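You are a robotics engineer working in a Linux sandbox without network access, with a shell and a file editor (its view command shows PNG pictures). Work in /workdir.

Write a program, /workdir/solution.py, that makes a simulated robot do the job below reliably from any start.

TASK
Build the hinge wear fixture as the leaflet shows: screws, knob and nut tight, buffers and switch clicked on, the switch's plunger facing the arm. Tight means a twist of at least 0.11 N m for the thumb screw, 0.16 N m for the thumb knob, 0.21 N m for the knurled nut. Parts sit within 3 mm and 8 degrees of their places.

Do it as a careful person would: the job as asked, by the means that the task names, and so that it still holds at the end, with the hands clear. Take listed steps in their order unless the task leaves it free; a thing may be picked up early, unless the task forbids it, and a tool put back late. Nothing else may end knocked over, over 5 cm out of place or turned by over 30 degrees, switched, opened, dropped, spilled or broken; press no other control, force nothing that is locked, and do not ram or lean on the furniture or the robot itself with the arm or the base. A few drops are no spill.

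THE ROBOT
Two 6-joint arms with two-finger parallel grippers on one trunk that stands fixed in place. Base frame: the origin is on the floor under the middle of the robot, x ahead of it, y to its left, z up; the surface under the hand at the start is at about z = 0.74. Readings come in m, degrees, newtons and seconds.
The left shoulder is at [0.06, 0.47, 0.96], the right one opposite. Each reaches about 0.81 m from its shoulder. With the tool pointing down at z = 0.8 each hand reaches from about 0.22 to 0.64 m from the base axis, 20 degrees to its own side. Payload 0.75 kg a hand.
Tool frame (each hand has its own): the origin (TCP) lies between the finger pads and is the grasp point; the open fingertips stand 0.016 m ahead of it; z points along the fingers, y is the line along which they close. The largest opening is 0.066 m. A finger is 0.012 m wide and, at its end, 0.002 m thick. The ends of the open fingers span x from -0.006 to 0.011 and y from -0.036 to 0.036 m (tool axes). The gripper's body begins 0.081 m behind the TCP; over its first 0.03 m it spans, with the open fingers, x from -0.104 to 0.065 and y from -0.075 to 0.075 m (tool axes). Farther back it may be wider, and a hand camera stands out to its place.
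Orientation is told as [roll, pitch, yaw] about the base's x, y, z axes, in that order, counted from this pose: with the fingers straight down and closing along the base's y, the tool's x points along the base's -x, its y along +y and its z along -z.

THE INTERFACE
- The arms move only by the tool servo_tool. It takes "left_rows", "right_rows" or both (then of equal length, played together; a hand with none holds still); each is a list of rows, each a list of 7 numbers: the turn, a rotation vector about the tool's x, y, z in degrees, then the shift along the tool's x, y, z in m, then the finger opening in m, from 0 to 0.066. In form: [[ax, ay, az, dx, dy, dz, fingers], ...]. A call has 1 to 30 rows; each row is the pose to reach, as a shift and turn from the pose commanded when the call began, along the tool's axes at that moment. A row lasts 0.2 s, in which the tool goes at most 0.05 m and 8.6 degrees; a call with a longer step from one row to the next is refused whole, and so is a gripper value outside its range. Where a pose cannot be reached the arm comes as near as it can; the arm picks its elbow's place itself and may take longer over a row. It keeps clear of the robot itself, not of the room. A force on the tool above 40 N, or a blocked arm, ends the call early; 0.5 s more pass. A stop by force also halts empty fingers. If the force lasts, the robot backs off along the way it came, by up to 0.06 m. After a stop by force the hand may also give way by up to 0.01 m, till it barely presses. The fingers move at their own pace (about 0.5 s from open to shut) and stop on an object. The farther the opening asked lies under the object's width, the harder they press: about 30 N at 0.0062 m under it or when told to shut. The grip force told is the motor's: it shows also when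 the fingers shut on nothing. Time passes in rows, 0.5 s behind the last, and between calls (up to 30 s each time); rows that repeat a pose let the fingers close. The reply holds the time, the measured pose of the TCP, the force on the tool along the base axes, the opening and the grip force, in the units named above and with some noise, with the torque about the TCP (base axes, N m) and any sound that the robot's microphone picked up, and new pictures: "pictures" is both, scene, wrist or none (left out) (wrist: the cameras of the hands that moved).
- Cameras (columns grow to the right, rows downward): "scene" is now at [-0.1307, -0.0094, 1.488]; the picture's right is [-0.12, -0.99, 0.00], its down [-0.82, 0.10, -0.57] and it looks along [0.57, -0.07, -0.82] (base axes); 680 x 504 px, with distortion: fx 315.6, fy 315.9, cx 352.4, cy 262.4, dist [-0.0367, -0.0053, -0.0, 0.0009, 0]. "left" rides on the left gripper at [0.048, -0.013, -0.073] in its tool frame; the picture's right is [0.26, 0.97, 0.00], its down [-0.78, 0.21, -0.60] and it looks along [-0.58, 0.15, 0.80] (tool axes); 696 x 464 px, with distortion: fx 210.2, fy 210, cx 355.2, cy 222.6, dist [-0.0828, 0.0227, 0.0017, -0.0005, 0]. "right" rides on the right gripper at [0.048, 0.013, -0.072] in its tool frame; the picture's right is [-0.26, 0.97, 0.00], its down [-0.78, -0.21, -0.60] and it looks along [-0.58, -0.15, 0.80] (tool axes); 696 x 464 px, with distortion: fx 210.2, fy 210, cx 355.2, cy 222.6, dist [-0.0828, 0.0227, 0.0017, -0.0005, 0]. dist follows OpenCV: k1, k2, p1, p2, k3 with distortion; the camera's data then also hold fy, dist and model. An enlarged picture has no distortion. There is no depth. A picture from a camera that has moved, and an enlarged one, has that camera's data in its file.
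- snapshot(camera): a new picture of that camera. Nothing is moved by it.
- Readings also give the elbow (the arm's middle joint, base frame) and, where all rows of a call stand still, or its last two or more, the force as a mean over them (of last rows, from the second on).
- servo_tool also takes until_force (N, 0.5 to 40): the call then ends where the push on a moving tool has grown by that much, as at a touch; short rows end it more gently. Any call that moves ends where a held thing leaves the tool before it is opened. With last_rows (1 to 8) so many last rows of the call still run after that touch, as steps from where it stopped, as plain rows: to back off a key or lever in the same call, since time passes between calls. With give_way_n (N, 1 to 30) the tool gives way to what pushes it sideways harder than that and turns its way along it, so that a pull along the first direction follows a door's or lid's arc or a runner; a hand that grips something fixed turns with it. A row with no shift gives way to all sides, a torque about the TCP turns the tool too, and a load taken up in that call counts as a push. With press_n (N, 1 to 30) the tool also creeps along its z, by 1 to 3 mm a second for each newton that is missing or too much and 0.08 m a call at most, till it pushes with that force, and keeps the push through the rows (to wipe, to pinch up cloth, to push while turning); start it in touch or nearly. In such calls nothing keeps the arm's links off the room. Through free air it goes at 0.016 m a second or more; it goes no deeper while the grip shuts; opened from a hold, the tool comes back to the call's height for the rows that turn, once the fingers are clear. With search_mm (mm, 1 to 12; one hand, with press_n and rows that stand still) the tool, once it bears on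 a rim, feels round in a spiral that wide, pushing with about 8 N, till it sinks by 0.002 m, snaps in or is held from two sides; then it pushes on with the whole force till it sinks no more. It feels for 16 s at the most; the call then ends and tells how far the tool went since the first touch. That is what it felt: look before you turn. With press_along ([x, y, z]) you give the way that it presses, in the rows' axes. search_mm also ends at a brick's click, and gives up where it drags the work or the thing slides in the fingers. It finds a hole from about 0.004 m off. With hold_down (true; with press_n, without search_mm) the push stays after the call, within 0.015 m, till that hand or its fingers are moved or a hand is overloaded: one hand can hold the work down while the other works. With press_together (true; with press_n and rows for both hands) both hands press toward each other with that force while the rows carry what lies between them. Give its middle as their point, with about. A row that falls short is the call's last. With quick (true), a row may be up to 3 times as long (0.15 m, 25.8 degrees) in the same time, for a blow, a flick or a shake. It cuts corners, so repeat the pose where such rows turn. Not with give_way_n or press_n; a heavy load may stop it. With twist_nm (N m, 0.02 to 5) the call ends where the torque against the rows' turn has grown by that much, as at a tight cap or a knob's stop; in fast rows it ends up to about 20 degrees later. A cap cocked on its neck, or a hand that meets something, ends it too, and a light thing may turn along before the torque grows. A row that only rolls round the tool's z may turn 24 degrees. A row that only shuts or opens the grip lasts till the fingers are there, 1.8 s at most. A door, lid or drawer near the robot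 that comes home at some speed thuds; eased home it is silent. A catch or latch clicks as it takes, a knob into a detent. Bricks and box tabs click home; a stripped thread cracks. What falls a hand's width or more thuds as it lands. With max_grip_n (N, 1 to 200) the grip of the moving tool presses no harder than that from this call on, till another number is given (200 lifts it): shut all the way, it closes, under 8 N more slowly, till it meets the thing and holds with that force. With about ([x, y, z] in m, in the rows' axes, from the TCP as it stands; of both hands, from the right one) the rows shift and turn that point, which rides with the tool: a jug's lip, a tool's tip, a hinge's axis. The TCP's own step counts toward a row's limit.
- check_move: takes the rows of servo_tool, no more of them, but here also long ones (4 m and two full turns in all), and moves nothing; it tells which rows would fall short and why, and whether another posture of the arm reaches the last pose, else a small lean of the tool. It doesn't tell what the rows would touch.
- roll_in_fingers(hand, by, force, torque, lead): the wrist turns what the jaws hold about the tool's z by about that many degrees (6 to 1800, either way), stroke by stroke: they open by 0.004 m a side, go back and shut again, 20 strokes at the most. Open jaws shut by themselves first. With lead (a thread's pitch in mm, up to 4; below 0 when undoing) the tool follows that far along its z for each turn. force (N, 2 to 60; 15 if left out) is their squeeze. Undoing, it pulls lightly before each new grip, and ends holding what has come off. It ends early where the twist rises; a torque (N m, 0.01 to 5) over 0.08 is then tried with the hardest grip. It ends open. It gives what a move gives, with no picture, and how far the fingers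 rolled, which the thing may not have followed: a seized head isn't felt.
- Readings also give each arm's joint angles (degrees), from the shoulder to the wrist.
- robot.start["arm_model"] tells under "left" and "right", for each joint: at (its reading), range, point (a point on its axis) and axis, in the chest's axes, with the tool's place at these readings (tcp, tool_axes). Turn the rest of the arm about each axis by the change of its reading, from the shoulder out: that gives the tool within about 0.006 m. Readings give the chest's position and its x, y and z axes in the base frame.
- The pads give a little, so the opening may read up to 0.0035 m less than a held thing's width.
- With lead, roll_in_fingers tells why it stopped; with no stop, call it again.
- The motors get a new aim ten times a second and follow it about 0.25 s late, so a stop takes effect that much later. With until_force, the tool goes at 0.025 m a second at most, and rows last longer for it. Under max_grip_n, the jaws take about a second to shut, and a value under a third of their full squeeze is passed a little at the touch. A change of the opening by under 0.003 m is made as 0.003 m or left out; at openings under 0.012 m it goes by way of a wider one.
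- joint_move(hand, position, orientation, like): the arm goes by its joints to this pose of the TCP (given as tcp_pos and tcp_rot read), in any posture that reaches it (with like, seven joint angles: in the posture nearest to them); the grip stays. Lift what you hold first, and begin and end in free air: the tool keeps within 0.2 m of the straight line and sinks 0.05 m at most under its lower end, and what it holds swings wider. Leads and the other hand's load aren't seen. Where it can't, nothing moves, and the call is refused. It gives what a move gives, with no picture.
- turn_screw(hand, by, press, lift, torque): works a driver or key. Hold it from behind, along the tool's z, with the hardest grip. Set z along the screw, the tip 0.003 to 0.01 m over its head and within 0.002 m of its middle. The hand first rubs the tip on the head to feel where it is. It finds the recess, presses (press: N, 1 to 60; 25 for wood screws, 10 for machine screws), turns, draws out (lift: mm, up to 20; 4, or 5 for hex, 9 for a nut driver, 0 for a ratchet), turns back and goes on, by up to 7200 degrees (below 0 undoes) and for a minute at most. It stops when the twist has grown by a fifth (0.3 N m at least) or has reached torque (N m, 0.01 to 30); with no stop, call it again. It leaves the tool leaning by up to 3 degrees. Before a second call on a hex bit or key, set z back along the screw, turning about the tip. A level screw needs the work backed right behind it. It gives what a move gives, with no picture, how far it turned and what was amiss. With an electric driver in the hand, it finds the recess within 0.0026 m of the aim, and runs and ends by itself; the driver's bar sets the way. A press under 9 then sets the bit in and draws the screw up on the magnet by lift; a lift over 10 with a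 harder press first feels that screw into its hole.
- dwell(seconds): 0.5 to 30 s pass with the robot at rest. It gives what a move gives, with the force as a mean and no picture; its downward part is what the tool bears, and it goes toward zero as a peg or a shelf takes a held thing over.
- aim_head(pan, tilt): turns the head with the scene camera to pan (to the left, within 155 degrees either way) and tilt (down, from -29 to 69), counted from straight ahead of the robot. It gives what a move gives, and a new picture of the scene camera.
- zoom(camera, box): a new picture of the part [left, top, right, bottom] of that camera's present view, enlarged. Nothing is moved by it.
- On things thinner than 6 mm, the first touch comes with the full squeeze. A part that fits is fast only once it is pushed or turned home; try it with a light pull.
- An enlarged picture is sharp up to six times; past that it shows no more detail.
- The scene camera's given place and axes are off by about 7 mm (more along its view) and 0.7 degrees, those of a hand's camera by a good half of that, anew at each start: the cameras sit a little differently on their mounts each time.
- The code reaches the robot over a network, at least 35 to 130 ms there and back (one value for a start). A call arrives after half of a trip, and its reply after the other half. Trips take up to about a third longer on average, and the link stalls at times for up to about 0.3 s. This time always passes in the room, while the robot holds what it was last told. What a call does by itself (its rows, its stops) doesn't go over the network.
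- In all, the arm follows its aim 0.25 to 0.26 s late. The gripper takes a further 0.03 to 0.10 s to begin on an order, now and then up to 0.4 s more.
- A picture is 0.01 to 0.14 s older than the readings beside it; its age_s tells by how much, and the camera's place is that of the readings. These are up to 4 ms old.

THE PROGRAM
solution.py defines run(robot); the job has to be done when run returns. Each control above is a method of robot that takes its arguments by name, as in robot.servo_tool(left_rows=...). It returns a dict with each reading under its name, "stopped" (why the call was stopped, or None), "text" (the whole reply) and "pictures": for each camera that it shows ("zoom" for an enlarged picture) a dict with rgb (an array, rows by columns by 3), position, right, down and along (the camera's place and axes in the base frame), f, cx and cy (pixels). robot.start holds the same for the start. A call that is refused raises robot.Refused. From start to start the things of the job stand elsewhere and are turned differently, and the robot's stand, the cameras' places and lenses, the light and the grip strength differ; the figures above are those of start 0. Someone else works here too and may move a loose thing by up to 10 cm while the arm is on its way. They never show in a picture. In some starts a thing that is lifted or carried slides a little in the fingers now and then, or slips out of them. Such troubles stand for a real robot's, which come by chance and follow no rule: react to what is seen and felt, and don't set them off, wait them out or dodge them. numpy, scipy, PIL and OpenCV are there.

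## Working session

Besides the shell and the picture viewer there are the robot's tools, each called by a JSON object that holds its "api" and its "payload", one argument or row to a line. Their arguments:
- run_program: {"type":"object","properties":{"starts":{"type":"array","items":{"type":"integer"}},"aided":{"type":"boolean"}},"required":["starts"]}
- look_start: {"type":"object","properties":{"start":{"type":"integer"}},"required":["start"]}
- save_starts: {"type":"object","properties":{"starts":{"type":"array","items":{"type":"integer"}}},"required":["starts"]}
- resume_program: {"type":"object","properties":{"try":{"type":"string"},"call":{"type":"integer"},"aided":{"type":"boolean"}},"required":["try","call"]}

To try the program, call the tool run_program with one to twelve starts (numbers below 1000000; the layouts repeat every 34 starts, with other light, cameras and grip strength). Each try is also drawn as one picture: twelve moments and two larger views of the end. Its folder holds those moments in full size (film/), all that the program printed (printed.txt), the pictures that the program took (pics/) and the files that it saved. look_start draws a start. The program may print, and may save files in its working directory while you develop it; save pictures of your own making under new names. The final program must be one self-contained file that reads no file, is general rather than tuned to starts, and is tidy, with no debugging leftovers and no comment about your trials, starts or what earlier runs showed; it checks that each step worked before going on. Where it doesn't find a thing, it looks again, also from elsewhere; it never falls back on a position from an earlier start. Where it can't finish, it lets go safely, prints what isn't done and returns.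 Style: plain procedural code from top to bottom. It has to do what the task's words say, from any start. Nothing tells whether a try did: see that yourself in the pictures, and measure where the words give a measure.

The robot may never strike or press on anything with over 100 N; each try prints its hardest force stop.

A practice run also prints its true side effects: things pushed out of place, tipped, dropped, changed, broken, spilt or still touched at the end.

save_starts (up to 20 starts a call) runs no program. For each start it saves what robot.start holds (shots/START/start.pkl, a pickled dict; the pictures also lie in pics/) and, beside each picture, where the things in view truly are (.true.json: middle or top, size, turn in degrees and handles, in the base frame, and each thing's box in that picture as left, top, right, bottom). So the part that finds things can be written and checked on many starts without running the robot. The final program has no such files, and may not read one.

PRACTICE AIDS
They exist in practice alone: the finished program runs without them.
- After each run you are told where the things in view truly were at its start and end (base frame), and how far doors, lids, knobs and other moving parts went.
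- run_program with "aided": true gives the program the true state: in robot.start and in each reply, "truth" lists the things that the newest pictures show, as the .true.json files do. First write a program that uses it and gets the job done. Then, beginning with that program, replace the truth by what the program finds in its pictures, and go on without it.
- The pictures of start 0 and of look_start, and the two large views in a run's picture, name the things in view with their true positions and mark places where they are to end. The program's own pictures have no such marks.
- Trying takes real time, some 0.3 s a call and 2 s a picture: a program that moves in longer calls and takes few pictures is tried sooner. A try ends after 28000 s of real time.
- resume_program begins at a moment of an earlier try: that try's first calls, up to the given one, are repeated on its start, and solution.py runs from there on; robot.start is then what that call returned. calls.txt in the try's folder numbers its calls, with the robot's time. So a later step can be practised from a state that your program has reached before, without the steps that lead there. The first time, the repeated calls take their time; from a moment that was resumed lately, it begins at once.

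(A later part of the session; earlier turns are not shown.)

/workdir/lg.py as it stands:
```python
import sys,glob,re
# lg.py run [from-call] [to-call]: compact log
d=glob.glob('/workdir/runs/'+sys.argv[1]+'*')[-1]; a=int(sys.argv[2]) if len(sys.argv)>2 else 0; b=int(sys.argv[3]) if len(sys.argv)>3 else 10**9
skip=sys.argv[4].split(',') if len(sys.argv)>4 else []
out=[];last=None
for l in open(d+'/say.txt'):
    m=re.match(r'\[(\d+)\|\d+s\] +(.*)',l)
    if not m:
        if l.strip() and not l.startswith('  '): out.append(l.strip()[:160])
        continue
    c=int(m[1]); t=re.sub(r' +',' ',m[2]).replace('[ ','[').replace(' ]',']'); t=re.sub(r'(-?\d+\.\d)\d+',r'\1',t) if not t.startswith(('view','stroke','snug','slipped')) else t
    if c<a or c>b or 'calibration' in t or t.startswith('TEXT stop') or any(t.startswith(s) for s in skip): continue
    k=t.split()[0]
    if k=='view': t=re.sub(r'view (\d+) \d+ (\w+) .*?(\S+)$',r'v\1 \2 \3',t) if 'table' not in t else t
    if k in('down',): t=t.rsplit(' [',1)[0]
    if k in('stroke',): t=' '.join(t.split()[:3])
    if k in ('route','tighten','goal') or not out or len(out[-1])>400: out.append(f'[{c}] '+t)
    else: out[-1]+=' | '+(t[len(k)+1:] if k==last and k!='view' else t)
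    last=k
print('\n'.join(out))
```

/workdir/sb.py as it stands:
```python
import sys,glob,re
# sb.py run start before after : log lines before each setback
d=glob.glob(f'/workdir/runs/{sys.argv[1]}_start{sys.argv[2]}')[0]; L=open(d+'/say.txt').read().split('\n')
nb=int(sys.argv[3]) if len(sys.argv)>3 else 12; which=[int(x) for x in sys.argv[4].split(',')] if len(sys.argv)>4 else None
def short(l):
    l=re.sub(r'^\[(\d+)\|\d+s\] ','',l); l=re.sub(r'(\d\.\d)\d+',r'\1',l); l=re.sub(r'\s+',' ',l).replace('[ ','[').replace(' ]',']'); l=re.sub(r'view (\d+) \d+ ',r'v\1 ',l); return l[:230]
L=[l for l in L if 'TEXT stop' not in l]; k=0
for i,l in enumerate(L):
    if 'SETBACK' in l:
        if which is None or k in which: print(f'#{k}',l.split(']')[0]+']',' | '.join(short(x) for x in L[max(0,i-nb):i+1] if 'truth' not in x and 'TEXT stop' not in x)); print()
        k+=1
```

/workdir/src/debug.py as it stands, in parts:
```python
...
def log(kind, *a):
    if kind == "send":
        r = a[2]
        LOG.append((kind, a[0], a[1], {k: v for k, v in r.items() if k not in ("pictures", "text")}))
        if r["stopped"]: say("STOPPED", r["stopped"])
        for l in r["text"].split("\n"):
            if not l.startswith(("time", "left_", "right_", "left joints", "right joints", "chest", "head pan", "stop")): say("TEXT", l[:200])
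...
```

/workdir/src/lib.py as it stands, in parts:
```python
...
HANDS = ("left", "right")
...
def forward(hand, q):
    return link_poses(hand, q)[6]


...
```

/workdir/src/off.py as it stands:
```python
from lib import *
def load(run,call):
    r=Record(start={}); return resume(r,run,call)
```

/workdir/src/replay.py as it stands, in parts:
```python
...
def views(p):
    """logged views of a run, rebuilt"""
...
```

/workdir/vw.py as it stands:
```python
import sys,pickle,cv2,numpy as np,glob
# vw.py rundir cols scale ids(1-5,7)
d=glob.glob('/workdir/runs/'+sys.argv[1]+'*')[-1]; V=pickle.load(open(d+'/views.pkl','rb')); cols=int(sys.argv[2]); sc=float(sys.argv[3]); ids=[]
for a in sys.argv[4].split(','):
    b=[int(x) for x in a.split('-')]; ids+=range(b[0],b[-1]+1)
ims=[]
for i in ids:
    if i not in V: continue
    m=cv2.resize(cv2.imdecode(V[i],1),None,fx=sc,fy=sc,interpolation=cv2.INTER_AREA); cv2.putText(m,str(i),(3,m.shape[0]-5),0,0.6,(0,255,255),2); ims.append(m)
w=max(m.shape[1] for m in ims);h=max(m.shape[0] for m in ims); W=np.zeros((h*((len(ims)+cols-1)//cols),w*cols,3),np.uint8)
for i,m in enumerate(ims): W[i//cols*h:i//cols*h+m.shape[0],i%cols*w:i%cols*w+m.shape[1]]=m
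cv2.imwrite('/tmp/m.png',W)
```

View /tmp/m.png

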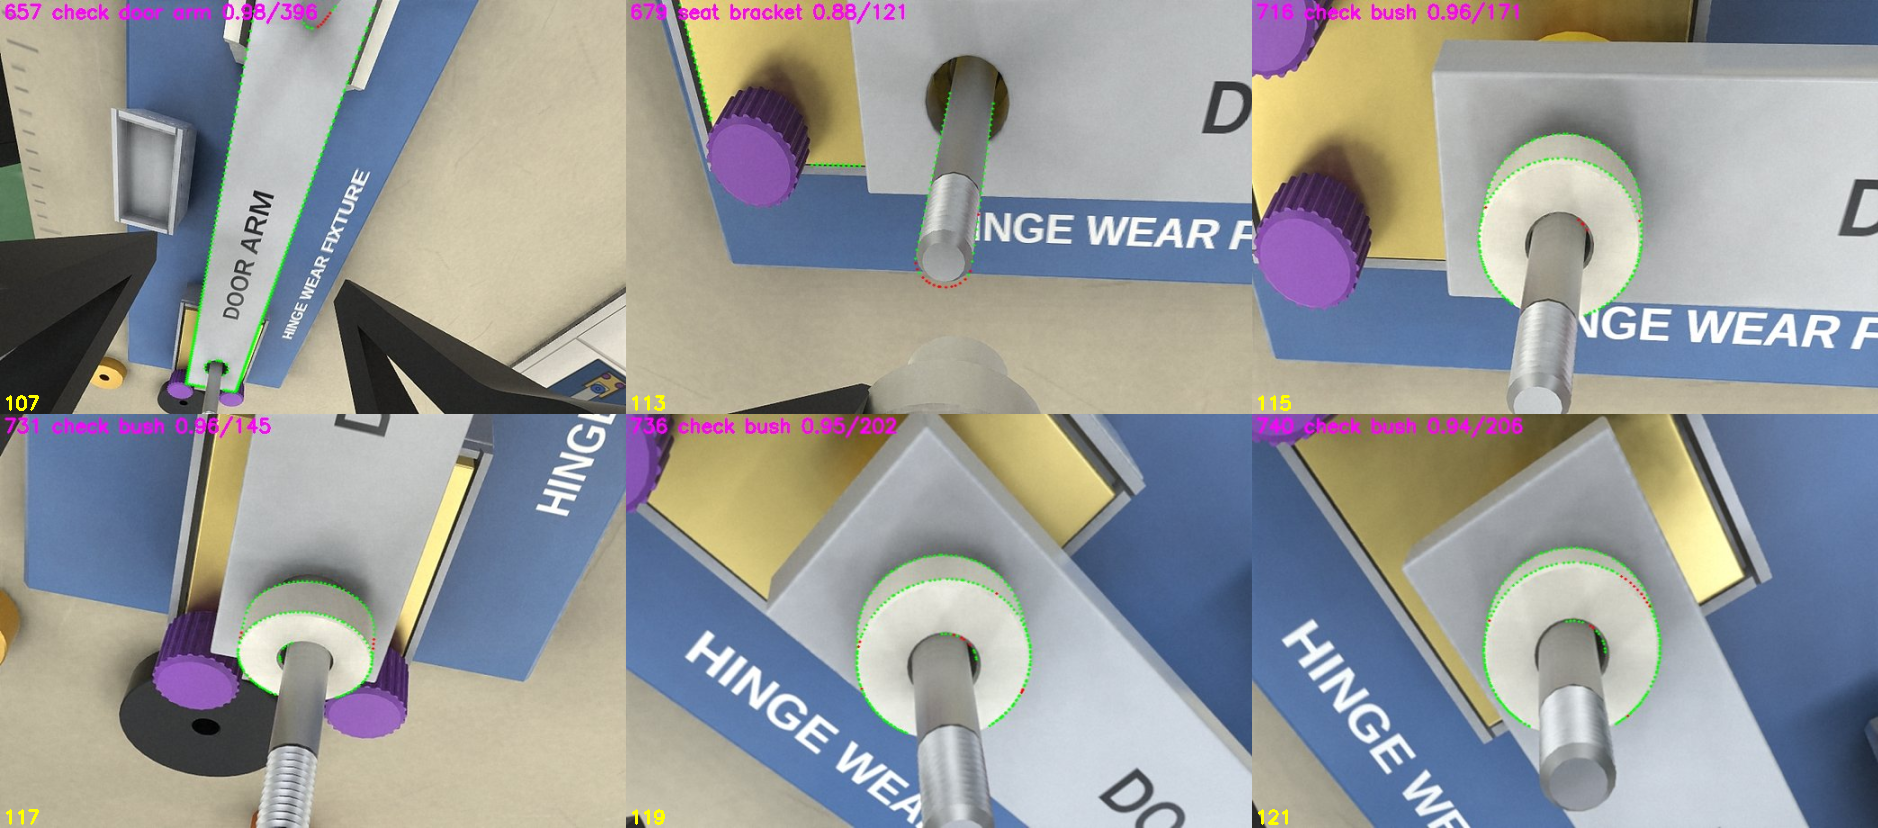

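```bash
cd /workdir; python lg.py 034_start5 69 224 stroke,at,snug,truth,pulled,fixture,base | cut -c1-620; python vw.py 034_start5 3 0.55 36-50
```

```text
[69] view 23 table; missing [] weak [] odd [('switch', 180, 27)] | checkpoint prepared 69
[69] goal [0. 0. -90. 430. -10. 0.] 0.0 now [0. 0. -90.3 504.1 -5.4 0.] 207.0
[69] route door arm right [533.6 -217.5 0.] tilt 0.0 0.0 grip [90. 0. 8.] costs [0.0 0. 6.8] | v24 spot 1.00/432 | spot [-0.9 0.4 0.8] [0. 0. -0.0] at [376.7 -10.2 33.3] 0.0 | v25 spot 1.00/412 | spot [-0.1 0.0 -0.0] [-0. 0. 0.0] at [376.5 -10.1 33.3] 0.0 | settle [-0.1 0.4 0.2] | v26 hold 0.99/329 | hold gap 33.6 turn [-0. 0.4 0.0] shift [-0.6 -0.1 -0.2] | v27 hold 0.97/334 | hold gap 33.6 turn [-0.1 0.1 -0.0] shift [-0.2 0.0 6.1]
[84] touch down [0.1 0.2 0.6]
[86] route black disc right [440. -440. 0.] tilt 0.0 0.0 grip [0. 0. 9.] costs [0. 0. 6.9] | v28 spot 0.06/456 | SETBACK the black disc is not where it was | checkpoint setback 88 | view 29 table; missing [] weak [] odd [('switch', 180, 27)]
[101] goal [0. 0. -90. 430. -10. 0.] 0.0 now [0. 0. -90.4 504.1 -5.4 -0.] 207.0
[101] route black disc right [320. -240. 0.] tilt 0.0 0.0 grip [0. 0. 9.] costs [0.0 0.0 7.1] | v30 spot 0.98/424 | spot [-0.0 0.8 -0.4] [0. 0. -0.] at [334.5 -122.9 5.5] 0.0 | v31 spot 0.98/549 | spot [0.1 -0.2 -0.1] [0. -0. -0.] at [334.6 -123.1 5.3] 0.0 | settle [0.3 -0.1 0.2] | v32 hold 1.00/485 | hold gap 55.0 turn [0.1 0.0 -0.0] shift [0.0 0.0 -0.4] | v33 hold 1.00/484 | hold gap 55.0 turn [0.0 -0.0 -0.1] shift [-0.0 -0. 0.0]
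[116] touch down [0.6 -0.3 -1.0] | view 34 table; missing [] weak [] odd [('switch', 180, 27)] | checkpoint cleared 128
[128] goal [0. 0. -90. 430. -10. 0.] 0.0 now [0. -0. -90.4 504.1 -5.4 0.] 207.0 | v35 seat 0.81/397 | v36 seat 0.91/194 | settle [0.8 0.3 -0.3] | pull right 9.9 90.5 [132.8 -49.9 53.3] [0.8 0.3 1.6] [-73.2 -4.9 -0.] | v37 seat 1.00/285 | v38 seat 0.81/134 | settle [-0.6 0.7 -0.2] | pull left 0.0 57.7 [-104.8 -20.0 55.2] [-0.6 0.7 1.7] [-74.6 -4.9 -0.] | view 39 table; missing [] weak [] odd [('switch', 180, 27)]
[164] checkpoint pulled 164
[164] goal [0. 0. -90. 430. -10. 0.] 0.0 now [-0. 0. -92.1 432.7 -10.0 0.] 0.0
[164] goal [0. 0. -90. 430. -10. 0.] 0.0 now [-0. 0. -92.1 432.7 -10.0 0.] 0.0
[164] route bracket left final tilt 0.0 0.0 grip [0. 0. 55.] costs [0. 0.0 0.] | v40 spot 0.96/487 | spot [1.3 0.2 0.4] [0. -0. 0.0] at [537.5 242.7 42.9] 0.0 | v41 spot 0.97/549 | spot [-0.1 -0.2 0.0] [-0. 0. 0.0] at [537.3 242.5 42.9] 0.0 | settle [0.5 0.4 0.0] | v42 hold 0.95/417 | hold gap 7.1 turn [-0.1 -0.8 -0.5] shift [0.3 0.0 -0.4] | checkpoint fetched bracket 173 | lookout 40 14 from vertical 20.0 cost 5.1
[174] STOPPED stopped in row 6 (left hand): the held thing left the tool; the commanded pose is now the measured one | SETBACK the arm was stopped: stopped in row 6 (left hand): the held thing left the tool; the commanded pose is now the measured one | checkpoint setback 175 | view 43 table; missing [] weak [('bracket', np.float64(1.17)), ('second screw', np.float64(1.29))] odd [('switch', 180, 27), ('second screw', 106, 17)]
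[188] goal [0. 0. -90. 430. -10. 0.] 0.0 now [0. 0. -92.1 432.7 -10.0 -0.] 0.0
[188] route bracket left final tilt 0.0 0.0 grip [0. 0. 55.] costs [0.0 0.1 0.] | v44 spot 0.34/531 | SETBACK the bracket is not where it was | checkpoint setback 190 | view 45 table; missing [] weak [('bracket', np.float64(1.19)), ('second screw', np.float64(1.26))] odd [('switch', 180, 27), ('second screw', 115, 20)]
[203] goal [0. 0. -90. 430. -10. 0.] 0.0 now [-0. 0. -92.1 432.7 -10.0 0.] 0.0
[203] route bracket left final tilt 0.0 0.0 grip [0. 0. 55.] costs [0.4 0.2 0.] | v46 spot 0.26/553 | SETBACK the bracket is not where it was | checkpoint setback 205 | view 47 table; missing [] weak [('bracket', np.float64(1.16)), ('second screw', np.float64(1.26))] odd [('switch', 180, 27), ('second screw', 115, 20)]
[218] goal [0. 0. -90. 430. -10. 0.] 0.0 now [0. 0. -92.1 432.7 -10.0 0.] 0.0
[218] route bracket left final tilt 0.0 0.0 grip [0. 0. 55.] costs [0.8 0.1 0.] | v48 spot 0.27/550 | SETBACK the bracket is not where it was | checkpoint setback 220 | end
```

View /workdir/runs/034_start5/film.png

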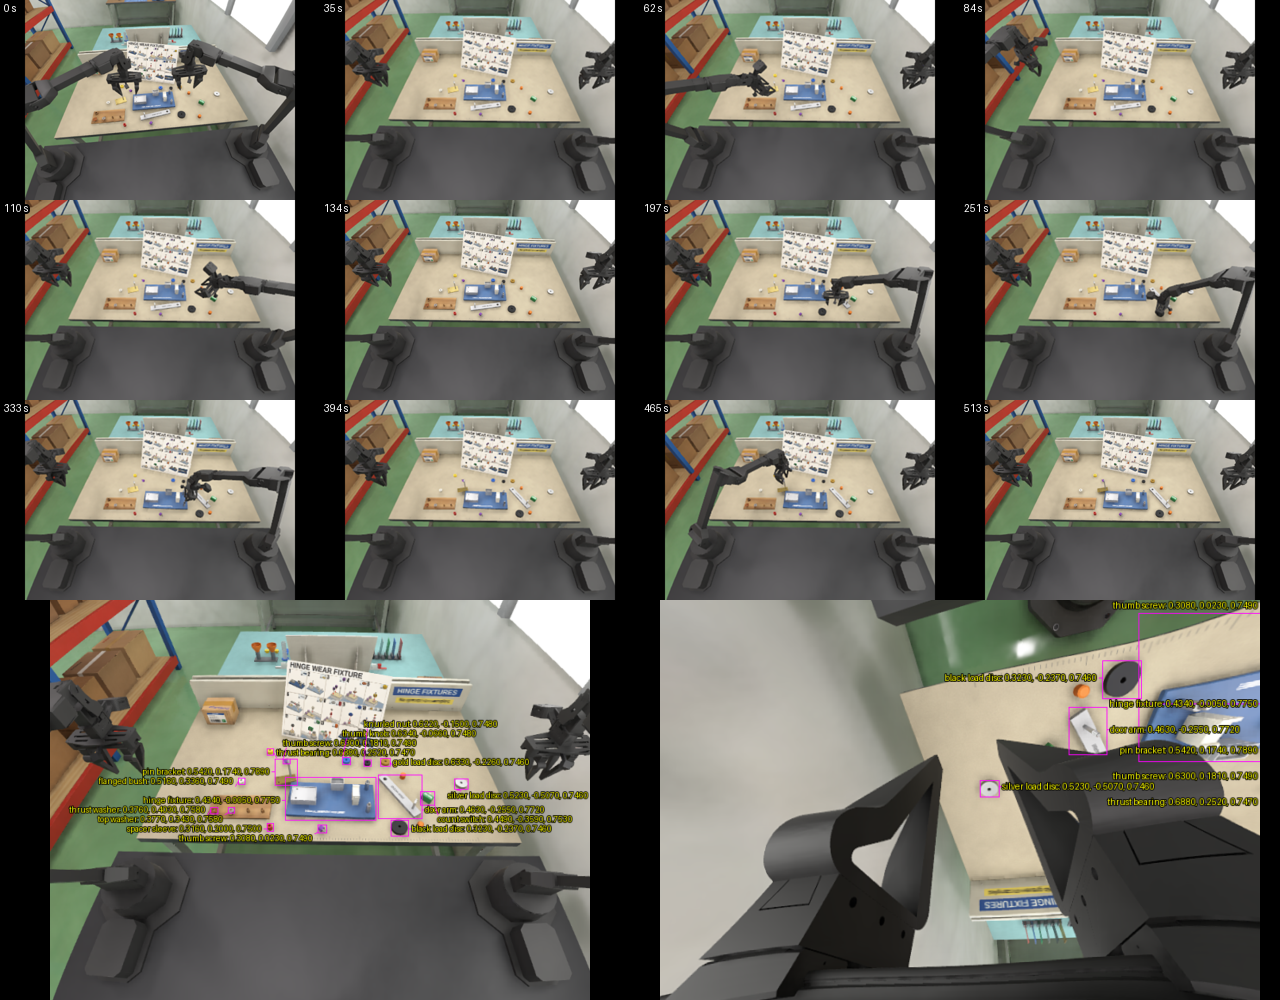

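```bash
cd /workdir; python vw.py 034_start5 2 0.9 44,46,48; python - <<'EOF'
import pickle,cv2,numpy as np
V=pickle.load(open('/workdir/runs/034_start5/views.pkl','rb'))
m=cv2.imread('/tmp/m.png'); t=cv2.imdecode(V[45],1)[200:480,450:760]; t=cv2.resize(t,None,fx=1.45,fy=1.45)
m[-t.shape[0]:,-t.shape[1]:]=t; cv2.imwrite('/tmp/m.png',m)
EOF
grep -h "TEXT" runs/03[34]_start*/say.txt | grep -v "TEXT stop" | sed 's/^\[[0-9|s]*\] //' | sort | uniq -c | sort -rn | head -20
```

```text
     11 TEXT heard: snap
      8 TEXT right hand out of reach, approached as far as the arm can: row 3 (row 3: joint 2 at its end (1 is at the shoulder); short by 0.005 m and 1.0 degrees)
      7 TEXT left hand out of reach, approached as far as the arm can: row 4 (row 4: the arm would meet the robot's body; short by 0.005 m and 0.0 degrees)
      7 TEXT left hand out of reach, approached as far as the arm can: row 4 (row 4: the arm would meet the robot's body; short by 0.004 m and 0.0 degrees)
      6 TEXT left hand out of reach, approached as far as the arm can: row 2 (row 2: the arm would meet the robot's body; short by 0.004 m and 0.0 degrees)
      5 TEXT right hand out of reach, approached as far as the arm can: row 2 (row 2: joint 2 at its end (1 is at the shoulder); short by 0.006 m and 1.0 degrees)
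      4 TEXT left hand out of reach, approached as far as the arm can: row 4 (row 4: the arm would meet the robot's body; short by 0.003 m and 0.0 degrees)
      3 TEXT right hand out of reach, approached as far as the arm can: row 3 (row 3: joint 2 at its end (1 is at the shoulder); short by 0.005 m and 0.0 degrees)
      3 TEXT right hand out of reach, approached as far as the arm can: row 2 (row 2: joint 2 at its end (1 is at the shoulder); short by 0.005 m and 1.0 degrees)
      3 TEXT right hand out of reach, approached as far as the arm can: row 2 (row 2: joint 2 at its end (1 is at the shoulder); short by 0.004 m and 0.0 degrees)
      3 TEXT right hand out of reach, approached as far as the arm can: row 1 (row 1: joint 2 at its end (1 is at the shoulder); short by 0.005 m and 1.0 degrees)
      3 TEXT left hand out of reach, approached as far as the arm can: row 3 (row 3: the arm would meet the robot's body; short by 0.01 m and 1.0 degrees)
      3 TEXT left hand out of reach, approached as far as the arm can: row 3 (row 3: the arm would meet the robot's body; short by 0.009 m and 1.0 degrees)
      2 TEXT right hand out of reach, approached as far as the arm can: row 3 (row 3: joint 2 at its end (1 is at the shoulder); short by 0.006 m and 0.0 degrees)
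      2 TEXT right hand out of reach, approached as far as the arm can: row 2 (row 2: joint 2 at its end (1 is at the shoulder); short by 0.005 m and 0.0 degrees)
      2 TEXT right hand out of reach, approached as far as the arm can: row 2 (row 2: joint 2 at its end (1 is at the shoulder); short by 0.004 m and 1.0 degrees)
      2 TEXT left hand out of reach, approached as far as the arm can: row 5 (row 5: the arm would meet the robot's body; short by 0.006 m and 0.0 degrees)
      2 TEXT left hand out of reach, approached as far as the arm can: row 4 (row 4: the arm would meet the robot's body; short by 0.027 m and 4.0 degrees)
      2 TEXT left hand out of reach, approached as far as the arm can: row 3 (row 3: the arm would meet the robot's body; short by 0.008 m and 1.0 degrees)
      1 TEXT right hand out of reach, approached as far as the arm can: row 4 (row 4: joint 2 at its end (1 is at the shoulder); short by 0.005 m and 0.0 degrees)
```

View /tmp/m.png

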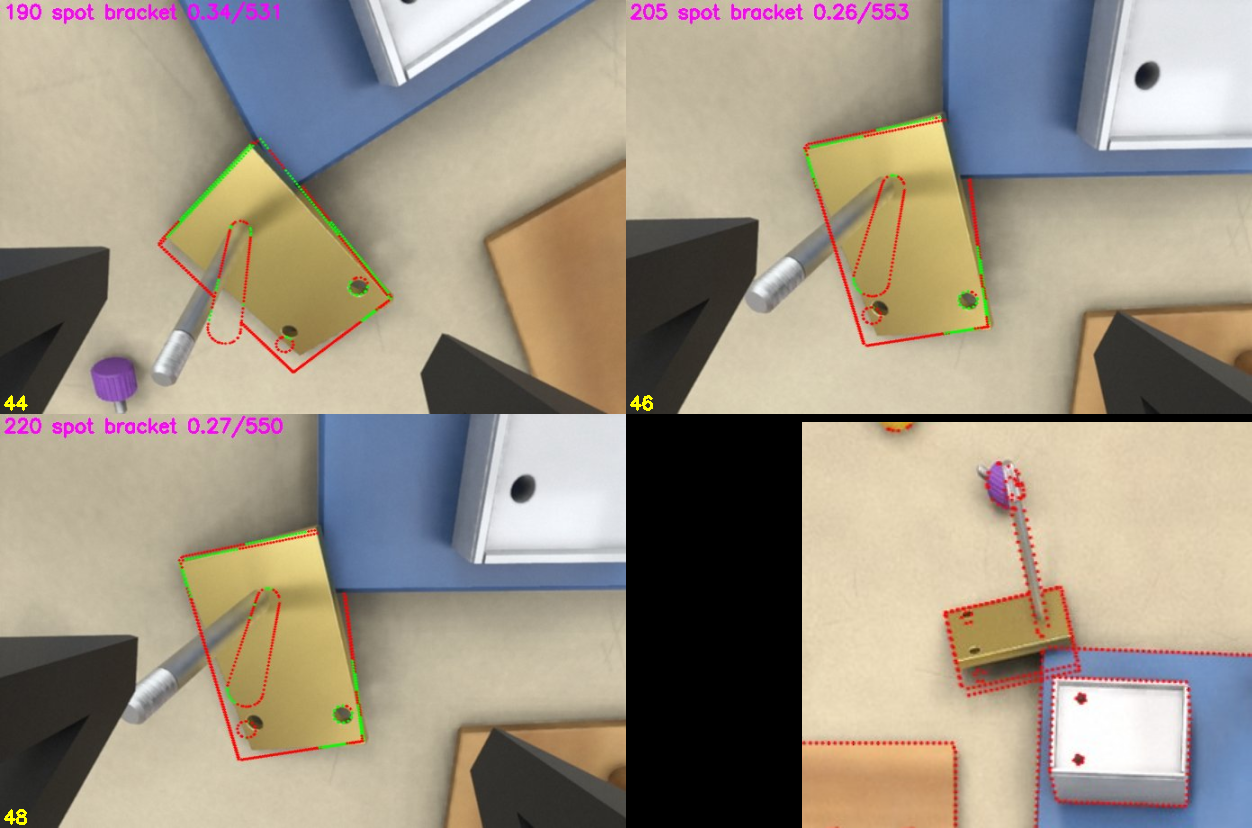

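```bash
cd /workdir; python lg.py 034_start17 575 720 stroke,at,snug,truth,pulled,fixture,base,down,settle,slip | cut -c1-520; echo; python lg.py 034_start17 1100 1253 stroke,at,snug,truth,pulled,fixture,base,down,TEXT | cut -c1-620; grep -c "joint 2 at its end" runs/034_start*/say.txt;  grep -c "robot's body" runs/034_start*/say.txt; grep "joint 2 at" runs/034_start*/say.txt | cut -c1-50 | awk 'NR%4==1'
```

```text
[576] v94 seat 0.95/188 | v95 check 1.00/405 | check door arm [-0.0 0.1 0.2 -0.3 -0.5 2.2] | checkpoint put door arm 577 | mounted door arm 577
[577] route bush left final tilt 30.0 30.0 grip [0. 0. 17.] costs [0.5 1. 0.] | v96 spot 0.00/365 | SETBACK the bush is not where it was | checkpoint setback 580 | view 97 table; missing [] weak [] odd [('knob', 31, 4), ('sleeve', 90, 9)]
[593] goal [0. 0. -90. 420. 40. 0.] 0.0 now [0. -0. -91.9 420.9 42.2 0.] 0.0
[593] route bush left final tilt 15.0 15.0 grip [0. 0. 17.] costs [0.2 0.6 0.] | v98 spot 1.00/351 | spot [0.8 -0.2 -0.2] [-0. -0. 0.] at [596.7 169.0 9.0] 0.0 | v99 spot 0.88/305 | spot [0.0 -0.4 -0.5] [-0. -0. 0.] at [596.8 168.6 8.5] 0.0 | v100 hold 0.51/248 | hold gap 21.6 turn [-0.1 -0.9 0.1] shift [-0.2 0.2 0.1] | checkpoint fetched bush 602 | lookout 10 14 from vertical 31.0 cost 1.6 | v101 hold 0.74/250
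[605] hold gap 21.6 turn [-0.0 0.0 0.1] shift [0.0 -0.0 -0.1] | v102 seat 0.92/155 | v103 seat 0.92/180 | checkpoint on bush 625 | v104 seat 0.96/432 | v105 check 0.99/154 | check bush [0.0 -0.5 0.0 -0.1 -0.0 -0.4] | checkpoint put bush 630 | mounted bush 630
[630] route sleeve left final tilt 30.0 60.0 grip [0. 0. 10.] costs [1.2 3.7 0.] | v106 spot 0.87/299 | spot [0.7 0.0 -1.2] [-61.3 14.8 -166.7] at [328.4 248.1 7.7] 89.0 | SETBACK there is no way to take the sleeve to its place | checkpoint setback 632 | view 107 table; missing [] weak [] odd [('knob', 32, 4), ('sleeve', 90, 9)]
[645] goal [0. 0. -90. 420. 40. 0.] 0.0 now [-0. -0. -91.9 420.9 42.2 -0.] 0.0
[645] route sleeve left final tilt 30.0 60.0 grip [0. 0. 10.] costs [1.3 4.1 0.] | v108 spot 0.87/300 | spot [0.4 0.2 -1.0] [-55.2 13.3 -169.] at [328.2 248.3 7.9] 89.0 | SETBACK there is no way to take the sleeve to its place | checkpoint setback 647 | view 109 table; missing [] weak [] odd [('knob', 31, 4), ('sleeve', 90, 9)]
[660] goal [0. 0. -90. 420. 40. 0.] 0.0 now [-0. -0. -91.9 420.9 42.2 -0.] 0.0
[660] route sleeve left final tilt 30.0 60.0 grip [0. 0. 10.] costs [2.6 4.4 0.] | v110 spot 0.87/299 | spot [0.8 0.1 -1.3] [-58.9 14.2 -167.7] at [328.6 248.2 7.6] 89.0 | SETBACK there is no way to take the sleeve to its place | checkpoint setback 662 | view 111 table; missing [] weak [] odd [('knob', 30, 4), ('sleeve', 90, 9)]
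[675] goal [0. 0. -90. 420. 40. 0.] 0.0 now [-0. 0. -91.9 420.9 42.2 0.] 0.0
[675] route sleeve left final tilt 30.0 60.0 grip [0. 0. 10.] costs [2.3 4.3 0.] | v112 spot 0.96/297 | spot [0.6 1.5 -1.2] [-0.4 0.1 1.1] at [328.4 249.6 7.7] 90.0 | v113 spot 0.97/266 | spot [-0.3 -0.4 0.5] [-0.0 0.0 0.0] at [328.1 249.1 8.2] 89.0 | v114 hold 1.00/224 | hold gap 15.9 turn [0. -0.4 0.1] shift [-0.4 0.0 -0.0] | checkpoint fetched sleeve 684 | lookout 40 14 from vertical 40.0 cost 5.1
[688] v115 hold 1.00/226 | hold gap 15.9 turn [0.0 0.0 -0.0] shift [0.0 -0.0 -0.0] | v116 seat 0.68/28 | v117 seat 1.00/76 | checkpoint on sleeve 710 | v118 seat 0.85/183 | v119 check 0.99/114 | check sleeve [0.3 0.1 -0.0 0.5 0.0 -0.4] | checkpoint put sleeve 715 | mounted sleeve 715
[715] route top washer left final tilt 0.0 0.0 grip [0. 0. 3.] costs [1.1 0.7 0.] | v120 spot 0.89/211 | spot [1.3 0.9 -1.5] [-0. 0. 0.] at [329.6 404.4 16.4] 0.0 | v121 spot 0.85/245 | spot [0.0 -0.0 0.3] [0. -0. -0.] at [329.7 404.3 16.7] 0.0

[1110] v172 seat 0.96/425 | v173 check 0.84/279 | check nut [0.9 0.0 -0.3 1.2 -0.1 -1.4] | checkpoint mounted nut 1111
[1111] route switch right [560. -5. 0.] tilt 50.0 50.0 grip [0. 2. 19.] costs [3.4 3.8 18.9] | v174 spot 0.92/222 | spot [-0.2 0.7 -0.7] [0. 0. 1.4] at [394.7 -148.3 12.7] 0.0 | v175 spot 0.91/317 | spot [-0.2 -0.1 -0.5] [-0. 0. -0.7] at [394.5 -148.4 12.1] 0.0 | settle [-0.7 0.0 11.0] | [-1.6 -0.0 8.0] | [-1.0 0.4 6.9] | [-0.0 -0.1 8.9] | [-0.0 0.0 9.6] | SETBACK the fingers do not get round the switch
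[1134] checkpoint setback 1134 | view 176 table; missing [] weak [] odd []
[1148] goal [0. 0. -90. 420. 40. 0.] 0.0 now [0. 0. -91.7 420.3 42.5 0.] 0.0
[1148] route switch right [560. -5. 0.] tilt 50.0 50.0 grip [0. 2. 19.] costs [4.1 4.2 20.9] | v177 spot 0.92/223 | spot [-0.3 0.5 -1.4] [0. 0. 1.3] at [394.6 -148.5 12.0] 0.0 | v178 spot 0.93/312 | spot [-0.2 -0.0 0.3] [0. -0. -0.5] at [394.4 -148.5 12.3] 0.0 | settle [-0.8 -0.0 10.8] | [0.2 0.1 11.1] | [-0.8 -0.4 8.6] | [-0.6 -0.3 8.8] | [-1.3 -1.1 5.8] | SETBACK the fingers do not get round the switch
[1172] checkpoint setback 1172 | view 179 table; missing [] weak [] odd []
[1186] goal [0. 0. -90. 420. 40. 0.] 0.0 now [0. -0. -91.7 420.3 42.5 0.] 0.0
[1186] route switch right [560. -5. 0.] tilt 50.0 50.0 grip [0. 2. 19.] costs [4.5 4.3 22.2] | v180 spot 0.93/221 | spot [-0.4 0.6 -1.4] [-0. -0. 1.2] at [394.5 -148.4 12.0] 0.0 | v181 spot 0.93/315 | spot [0.0 -0.1 0.4] [0. -0. -0.5] at [394.5 -148.5 12.5] 0.0 | settle [-0.1 -0.6 11.5] | [-1.0 -1.2 7.4] | [-1.8 -1.3 5.5] | [-1.8 -1.3 6.2] | [-1.6 -1.1 6.3] | SETBACK the fingers do not get round the switch
[1210] checkpoint setback 1210 | view 182 table; missing [] weak [] odd []
[1224] goal [0. 0. -90. 420. 40. 0.] 0.0 now [-0. 0. -91.7 420.3 42.5 0.] 0.0
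[1224] route switch right [560. -5. 0.] tilt 50.0 50.0 grip [0. 2. 19.] costs [5.9 5.1 23.7] | v183 spot 0.91/222 | spot [-0.4 0.6 -1.4] [0. -0. 1.3] at [394.5 -148.4 12.0] 0.0 | v184 spot 0.93/317 | spot [0.1 -0.1 0.1] [-0. 0. -0.6] at [394.6 -148.5 12.2] 0.0 | settle [-0.6 -0.4 11.9] | [-2.3 -1.7 5.9] | [-1.8 -1.4 6.9] | [-1.9 -1.7 7.4] | [-0.9 -1.1 8.5] | SETBACK the fingers do not get round the switch
[1248] checkpoint setback 1248 | end
runs/034_start12/say.txt:0
runs/034_start13/say.txt:0
runs/034_start17/say.txt:36
runs/034_start18/say.txt:0
runs/034_start2/say.txt:0
runs/034_start4/say.txt:0
runs/034_start5/say.txt:0
runs/034_start7/say.txt:0
runs/034_start12/say.txt:0
runs/034_start13/say.txt:0
runs/034_start17/say.txt:0
runs/034_start18/say.txt:0
runs/034_start2/say.txt:0
runs/034_start4/say.txt:0
runs/034_start5/say.txt:0
runs/034_start7/say.txt:0
runs/034_start17/say.txt:[1117|2763s] TEXT right h
runs/034_start17/say.txt:[1125|2768s] TEXT right h
runs/034_start17/say.txt:[1133|2772s] TEXT right h
runs/034_start17/say.txt:[1161|2819s] TEXT right h
runs/034_start17/say.txt:[1169|2823s] TEXT right h
runs/034_start17/say.txt:[1197|2867s] TEXT right h
runs/034_start17/say.txt:[1205|2871s] TEXT right h
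runs/034_start17/say.txt:[1233|2915s] TEXT right h
runs/034_start17/say.txt:[1241|2919s] TEXT right h
```

```bash
cd /workdir/src; cat > /tmp/a.py <<'EOF'
from off import *
L=pickle.load(open(f'/workdir/runs/034_start17/log.pkl','rb'))
S=[e for e in L if e[0]=='send']
for e in S[-22:-8]:
    for h,(c,q) in e[1].items():
        r=e[3]; print(h,round(r['time'],1),'q',q.round(1),'c',c.round(1),'tcp',forward(h,q)[:3,3].round(1),'F',r[h+'_force'],r[h+'_joint angles'])
import glob
st=pickle.load(open(glob.glob('/workdir/shots/*/start.pkl')[0],'rb'))
for h in HANDS: print([(j['range']) for j in st['arm_model'][h]['joints']] if 'joints' in st['arm_model'][h] else st['arm_model'][h])
th=load('034_start17'[:3],1111) if 0 else None
EOF
PYTHONPATH=$PYTHONPATH:/workdir/src python /tmp/a.py; cd ..;  python vw.py 034_start17 2 0.7 175,176;  python - <<'EOF'
import pickle,cv2,numpy as np
V=pickle.load(open('/workdir/runs/034_start17/views.pkl','rb'))
a=cv2.imdecode(V[175],1); t=cv2.imdecode(V[176],1)[200:664,450:1250]
cv2.imwrite('/tmp/m.png',np.hstack([cv2.resize(a,(696,464)),t]))
EOF
```

```text
right 2202.7 q [  31.1   70.6   38.9   31.2  110.7 -140.5] c [  31.1   69.2   38.6   31.5  110.9 -140.5] tcp [ 409.2 -146.4   36. ] F [-3.0, -1.7, -0.2] [31.1, 70.7, 0.0, 38.8, 31.2, 110.7, -140.5]
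right 2204.7 q [  31.1   66.1   40.8   31.9  113.  -139. ] c [  31.1   63.7   40.8   32.1  113.4 -138.8] tcp [ 408.7 -146.5   73.2] F [18.3, 11.3, -7.2] [31.1, 66.1, 0.0, 40.7, 31.9, 113.0, -139.0]
right 2211.6 q [ -4.6 -16.5 109.5   2.   89.7 -15.5] c [ -4.8 -17.7 109.7   1.9  89.3 -15.2] tcp [ 322.1 -483.9  309.8] F [6.8, -0.2, 3.1] [-4.6, -16.4, 0.0, 109.4, 2.0, 89.8, -15.5]
right 2212.8 q [ -7.  -22.3 114.3  -0.1  88.2  -7.1] c [ -7.2 -23.1 114.3  -0.1  87.7  -7. ] tcp [ 298.9 -499.7  310.4] F [7.1, -0.5, 4.2] [-7.0, -22.2, 0.0, 114.1, -0.1, 88.3, -7.1]
right 2235.2 q [  28.6   55.2   44.3   30.2  111.9 -129.3] c [  28.6   54.7   43.8   30.5  112.1 -129.8] tcp [ 433.7 -160.   147. ] F [-16.0, -7.9, 0.8] [28.6, 55.2, 0.0, 44.3, 30.1, 111.9, -129.3]
right 2236.9 q [  31.    66.2   39.7   32.2  113.5 -137.7] c [  30.9   65.8   39.5   32.4  113.6 -137.8] tcp [ 410.9 -145.4   76.5] F [-4.8, -3.3, 2.5] [31.0, 66.3, 0.0, 39.7, 32.2, 113.5, -137.7]
right 2238.4 q [  31.1   69.9   36.6   31.5  113.5 -138.7] c [  31.4   69.1   36.5   31.5  113.4 -139.2] tcp [ 412.6 -145.5   54.8] F [-16.1, -8.7, 3.7] [31.1, 69.9, 0.0, 36.6, 31.4, 113.4, -138.7]
right 2239.9 q [  31.1   70.2   38.3   31.5  112.  -139.3] c [  31.2   69.7   37.7   31.8  112.3 -139.3] tcp [ 409.4 -146.5   44. ] F [7.4, 4.0, 0.2] [31.1, 70.2, 0.0, 38.2, 31.4, 111.9, -139.3]
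right 2241.1 q [  31.1   70.3   38.7   31.3  110.9 -140.1] c [  31.2   72.1   35.5   31.5  111.5 -139.8] tcp [ 409.9 -145.6   39.6] F [-1.5, -0.9, 3.0] [31.1, 70.4, 0.0, 38.6, 31.3, 110.9, -140.1]
right 2242.9 q [  31.2   70.5   38.1   31.3  111.3 -140.1] c [  31.2   71.4   35.7   31.8  112.2 -139.2] tcp [ 410.3 -145.2   40.4] F [-16.5, -8.9, 3.5] [31.1, 70.6, 0.0, 38.0, 31.3, 111.2, -140.1]
right 2245.1 q [  31.2   70.6   39.2   31.   110.3 -140.5] c [  31.1   72.4   35.    31.6  111.9 -139.4] tcp [ 408.7 -146.6   34. ] F [-6.5, -3.6, 2.1] [31.1, 70.6, 0.0, 39.2, 31.0, 110.2, -140.5]
right 2246.7 q [  31.2   70.6   38.9   31.   110.6 -140.4] c [  31.2   72.2   34.3   31.9  112.7 -138.9] tcp [ 408.9 -146.6   35.6] F [-4.4, -3.2, 1.0] [31.1, 70.6, 0.0, 38.9, 31.0, 110.6, -140.4]
right 2248.4 q [  31.2   70.5   39.    31.   110.6 -140.4] c [  31.2   73.2   33.6   31.9  112.5 -139. ] tcp [ 408.9 -146.6   35.9] F [1.2, -0.2, -0.3] [31.1, 70.6, 0.0, 38.9, 31.0, 110.6, -140.4]
right 2250.2 q [  31.2   70.5   39.    30.9  110.6 -140.4] c [  31.2   72.9   33.1   32.1  113.2 -138.6] tcp [ 408.9 -146.6   35.9] F [-7.3, -4.6, 1.6] [31.1, 70.6, 0.0, 38.9, 31.0, 110.6, -140.4]
{'at': [61.76, 24.66, 0.01, 56.37, 0.1, 99.96, 61.39], 'range': [[-175.0, 175.0], [-104.0, 70.0], [0.0, 0.0], [2.0, 178.0], [-175.0, 175.0], [-105.0, 126.0], [-175.0, 175.0]], 'point': [[0.06, 0.47, -0.0481], [0.06, 0.47, 0.0], [0.06, 0.47, 0.0], [0.1448, 0.312, 0.2478], [0.2383, 0.138, 0.279], [0.285, 0.051, 0.2946], [0.284, 0.0525, 0.1899]], 'axis': [[0.0, 0.0, -1.0], [0.881, 0.4731, 0.0], [0.0, 0.0, 0.0], [0.881, 0.4731, 0.0], [-0.4673, 0.8702, -0.156], [0.8811, 0.4729, -0.0016], [0.0096, -0.0144, 0.9999]], 'slides': [False, False, False, False, False, False, False], 'tcp': [0.2832, 0.0538, 0.0949], 'tool_axes':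 [[-0.9999, 0.0059, 0.0089], [0.0061, 0.9999, 0.0143], [-0.0088, 0.0144, -0.9999]]}
{'at': [38.82, 0.35, 0.0, 99.33, 0.06, 81.01, 38.67], 'range': [[-175.0, 175.0], [-104.0, 70.0], [0.0, 0.0], [2.0, 178.0], [-175.0, 175.0], [-105.0, 126.0], [-175.0, 175.0]], 'point': [[0.06, -0.47, -0.048], [0.06, -0.47, 0.0], [0.06, -0.47, 0.0], [0.1078, -0.4315, 0.2996], [0.2615, -0.3079, 0.266], [0.3383, -0.2461, 0.2491], [0.3372, -0.2469, 0.1444]], 'axis': [[0.0, 0.0, 1.0], [-0.6268, 0.7792, 0.0], [0.0, 0.0, 0.0], [-0.6268, 0.7792, 0.0], [0.768, 0.6179, -0.1683], [-0.6267, 0.7793, 0.001], [-0.0101, -0.0068, -0.9999]], 'slides': [False, False, False, False, False, False, False], 'tcp': [0.3363, -0.2475, 0.0494], 'tool_axes': [[-1.0, -0.0015, 0.0093], [-0.0016, 1.0, -0.0068], [-0.0093, -0.0068, -0.9999]]}
```

View /tmp/m.png

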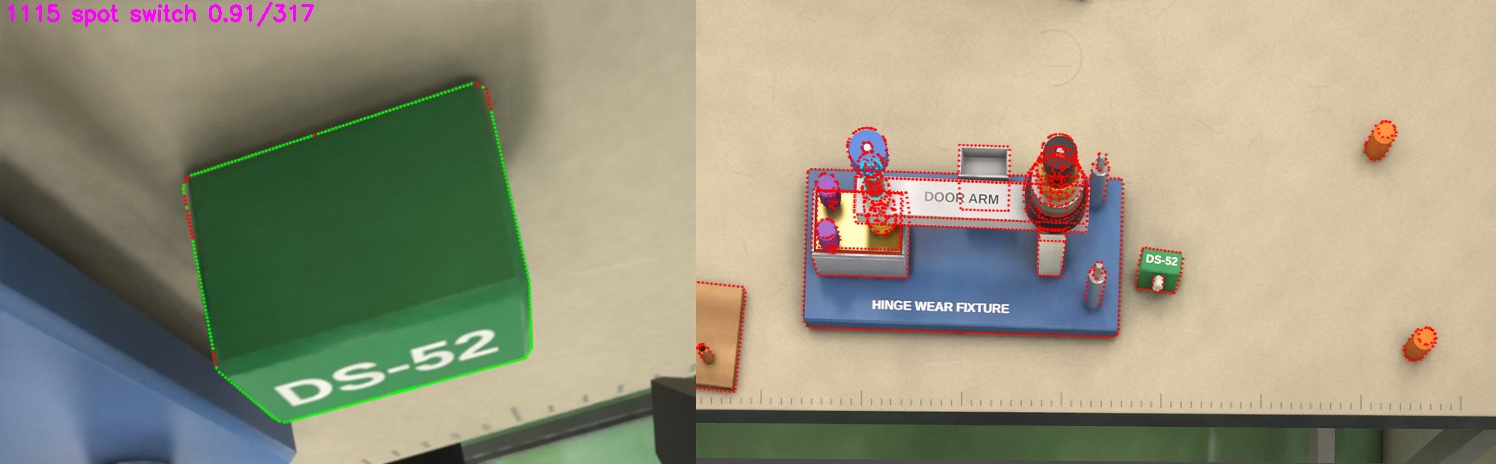

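```bash
cd /workdir; python sb.py 034 13 400 0 | tr '|' '\n' | tail -75 | grep -v "settle\|slipped" | sed 's/ \[[-0-9., ]*,[-0-9., ]*\]//' | tr '\n' '|' | cut -c1-2600; echo; grep -n "view.*seat bracket" runs/034_start13/say.txt | sed -n 3,9p | cut -c1-80
```

```text
  down 75 [0.5 0.0 75.5] |  down 67 [-0.0 0.0 67.6] |  down 59 [0.2 0.0 59.0] |  down 51 [-0.2 0.6 49.9] |  down 43 [0.1 -0.3 43.7] |  down 35 [-0.6 0.5 32.7] |  down 27 [-0.4 0.5 26.7] |  down 19 [-0.6 0.5 19.1] |  down 11 [0.0 -0.6 14.2] |  down 3 [-0.0 -0.7 8.0] |  down 3.0 [0.1 0.0 7.9] |  down 3.0 [0.3 -0.2 7.9] |  down 3.0 [0.3 -0.0 8.1] |  down 3.2 [-0.4 -0.4 8.2] |  down 3.2 [0.4 -0.3 8.1] |  down 3.1 [0.3 -0.6 8.1] |  down 3.2 [0.1 -0.1 8.0] |  down 3.1 [0.1 0.2 8.4] | lookout 20 14 from vertical 21.0 cost 2.6 | v85 hold thrust washer 0.9/257 | hold gap 23.1 turn [-0.0 -0.1 -0.1] shift [-0.0 0.0 0.0] | v86 seat fixture 0.9/438 | fixture [-0.1 0.0 -0.0] [0.0 0.0 0.0] | v87 seat bracket 0.8/460 | base [-0.3 -0.0 -0.2] strain 0.6 |  down 75 [0.0 0.1 75.6] |  down 67 [-0.2 0. 68.1] |  down 59 [0.4 0.2 61.5] |  down 51 [-0.0 -0.0 51.3] |  down 43 [-0.2 -0.0 44.2] |  down 35 [0.1 0.0 34.7] |  down 27 [-0.6 0.4 26.8] |  down 19 [-0.0 -0.3 18.5] |  down 11 [-0.5 0.5 11.5] |  down 3 [0.5 -0.4 8.0] |  down 3.0 [-0.1 0.6 8.2] |  down 3.2 [0.1 -0.5 7.8] |  down 2.9 [0.1 -0.6 8.2] |  down 3.2 [-0.3 0.1 8.2] |  down 3.2 [0.5 -0.3 8.2] |  down 3.2 [-0.3 0.3 8.2] |  down 3.3 [-0.3 -0.4 7.9] |  down 3.0 [0.3 -0.3 8.0] | lookout 20 14 from vertical 21.0 cost 2.6 | v88 hold thrust washer 0.9/254 | hold gap 22.9 turn [0.1 -3.9 0.1] shift [0.2 -0.1 -1.0] | v89 seat fixture 0.9/445 | fixture [0.3 0.0 -0.0] [0.0 -0.0 -0.0] | v90 seat bracket 0.8/464 | base [-0.3 -0.0 -0.3] strain 0.5 |  down 75 [0.0 0.3 75.3] |  down 67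 [-0.6 0.7 67.8] |  down 59 [-0. -0.5 60.9] |  down 51 [-0.1 0.5 49.7] |  down 43 [-0.5 0.7 41.8] |  down 35 [-0.7 0.5 34.4] |  down 27 [-0.2 -0.1 26.8] |  down 19 [-0.6 0.3 20.1] |  down 11 [-1.0 0.5 11.6] |  down 3 [0.1 -0.5 9.5] |  down 4.5 [-0.0 -0.2 9.5] |  down 4.5 [0.2 -0.6 9.4] |  down 4.4 [0.1 0.3 9.6] |  down 4.6 [-0.5 -0.1 9.6] |  down 4.6 [0.3 -0.6 9.6] |  down 4.6 [-0.4 0.7 9.5] |  down 4.5 [-0.0 -0.7 9.6] |  down 4.6 [0.2 0.2 9.5] | SETBACK the thrust washer does not go on||

364:[508|1121s] view 81 508 seat bracket 0.85/446
392:[544|1208s] view 84 544 seat bracket 0.85/454
419:[579|1286s] view 87 579 seat bracket 0.85/460
447:[616|1373s] view 90 616 seat bracket 0.85/464
488:[680|1566s] view 97 680 seat bracket 0.81/453
528:[722|1643s] view 105 722 seat bracket 0.87/520
565:[760|1709s] view 113 760 seat bracket 1.00/61
```

```bash
cd /workdir; ls runs/034_start18/ runs/034_start18/film | grep -v "^ck_" | tr '\n' ' '; grep -n "heard\|checkpoint mounted \(switch\|first buffer\|second buffer\)\|press " runs/034_start{2,13,18}/say.txt | cut -d: -f1,3- | sed 's/runs.034_start//' | cut -c1-110 | tr -s ' ' | head -60
```

```text
runs/034_start18/: calls.txt film film.png log.pkl pics printed.txt say.txt solution.py views.pkl  runs/034_start18/film: 00_0s.png 01_73s.png 02_116s.png 03_215s.png 04_363s.png 05_565s.png 06_778s.png 07_1071s.png 08_1319s.png 09_1585s.png 10_1852s.png 11_2194s.png 2/say.txt:[1206|2893s] press 4 [ 0.42 -1.09 2.29] [-5.9, 5.3, 7.9] False
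2/say.txt:[1207|2898s] press 8 [ 0.5 -0.97 2.19] [-1.7, 1.8, 11.6] False
2/say.txt:[1208|2903s] TEXT heard: snap
2/say.txt:[1208|2903s] press 12 [ 0.08 -0.56 1.15] [7.8, -6.8, 17.3] True
2/say.txt:[1212|2912s] checkpoint mounted switch 1212
2/say.txt:[1253|2974s] press 4 [0.28 0.08 1.87] [-2.2, -2.2, 9.5] False
2/say.txt:[1254|2980s] press 8 [0.15 0.07 1.7 ] [8.0, 7.7, 14.1] False
2/say.txt:[1255|2985s] press 12 [ 0.07 -0.16 1.81] [2.0, 1.4, 15.5] False
2/say.txt:[1256|2991s] TEXT heard: snap
2/say.txt:[1256|2991s] press 16 [ 0.11 -0.35 0.81] [3.8, 3.0, 18.2] True
2/say.txt:[1260|3000s] checkpoint mounted first buffer 1260
2/say.txt:[1296|3060s] press 4 [0.57 0.55 1.8 ] [2.2, 3.1, 11.5] False
2/say.txt:[1297|3066s] TEXT heard: snap
2/say.txt:[1297|3066s] press 8 [-0.34 0.51 0.85] [2.0, 2.7, 12.5] True
2/say.txt:[1301|3073s] checkpoint mounted second buffer 1301
13/say.txt:[1351|3397s] press 4 [0.3 0.22 0.4 ] [-9.0, -8.9, 6.7] False
13/say.txt:[1352|3402s] press 8 [-0.1 0.08 0.86] [-6.9, -6.4, 9.3] False
13/say.txt:[1353|3407s] press 12 [-0.04 -0.1 0.06] [-5.1, -5.2, 13.9] False
13/say.txt:[1354|3412s] TEXT heard: snap
13/say.txt:[1354|3412s] press 16 [ 0.69 0.58 -0.51] [-5.7, -4.9, 16.7] True
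13/say.txt:[1358|3420s] checkpoint mounted switch 1358
13/say.txt:[1398|3493s] press 4 [ 0.56 -0.53 1.45] [-2.7, -1.3, 9.9] False
13/say.txt:[1399|3498s] press 8 [ 0.27 -0.53 1.34] [0.8, 1.3, 14.0] False
13/say.txt:[1400|3502s] press 12 [ 0.25 -0.5 1.08] [-0.2, -1.1, 16.9] False
13/say.txt:[1401|3509s] TEXT heard: snap
13/say.txt:[1401|3509s] press 16 [-0.11 -0.64 0.24] [1.3, 0.6, 21.9] True
13/say.txt:[1405|3518s] checkpoint mounted first buffer 1405
13/say.txt:[1439|3576s] press 4 [ 0.89 -0.6 1.15] [1.1, 1.4, 11.2] False
13/say.txt:[1440|3582s] TEXT heard: snap
13/say.txt:[1440|3582s] press 8 [ 0.43 -0.7 1.15] [5.2, 3.0, 10.6] True
13/say.txt:[1444|3591s] checkpoint mounted second buffer 1444
18/say.txt:[1128|2887s] press 4 [0.24 0.35 0.1 ] [5.1, -4.6, 6.7] False
18/say.txt:[1129|2893s] press 8 [-0.2 1.04 0.33] [-3.4, 4.1, 11.4] False
18/say.txt:[1130|2899s] press 12 [0.03 0.84 0.37] [0.5, -0.4, 14.8] False
18/say.txt:[1131|2904s] press 16 [0.22 0.97 0.22] [-4.5, 5.2, 17.4] False
18/say.txt:[1132|2910s] press 20 [0.33 0.89 0.09] [4.2, -4.2, 24.1] False
18/say.txt:[1133|2915s] TEXT heard: snap
18/say.txt:[1133|2915s] press 24 [ 0.51 0.04 -0.3 ] [7.3, -6.9, 27.9] True
18/say.txt:[1137|2925s] checkpoint mounted switch 1137
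18/say.txt:[1176|2985s] TEXT heard: snap
18/say.txt:[1176|2985s] press 4 [-0.07 -0.16 0.47] [5.1, 4.1, 11.2] True
18/say.txt:[1180|2993s] checkpoint mounted first buffer 1180
18/say.txt:[1216|3056s] press 4 [ 0.59 -0.17 1.86] [1.9, 2.0, 9.4] False
18/say.txt:[1217|3062s] press 8 [ 0.36 -0.46 1.7 ] [5.2, 6.7, 13.9] False
18/say.txt:[1218|3068s] press 12 [ 0.18 -0.56 1.78] [-2.2, -2.7, 14.6] False
18/say.txt:[1219|3072s] TEXT heard: snap
18/say.txt:[1219|3072s] press 16 [ 0.33 -0.54 0.62] [3.8, 4.7, 19.0] True
18/say.txt:[1223|3080s] checkpoint mounted second buffer 1223
```

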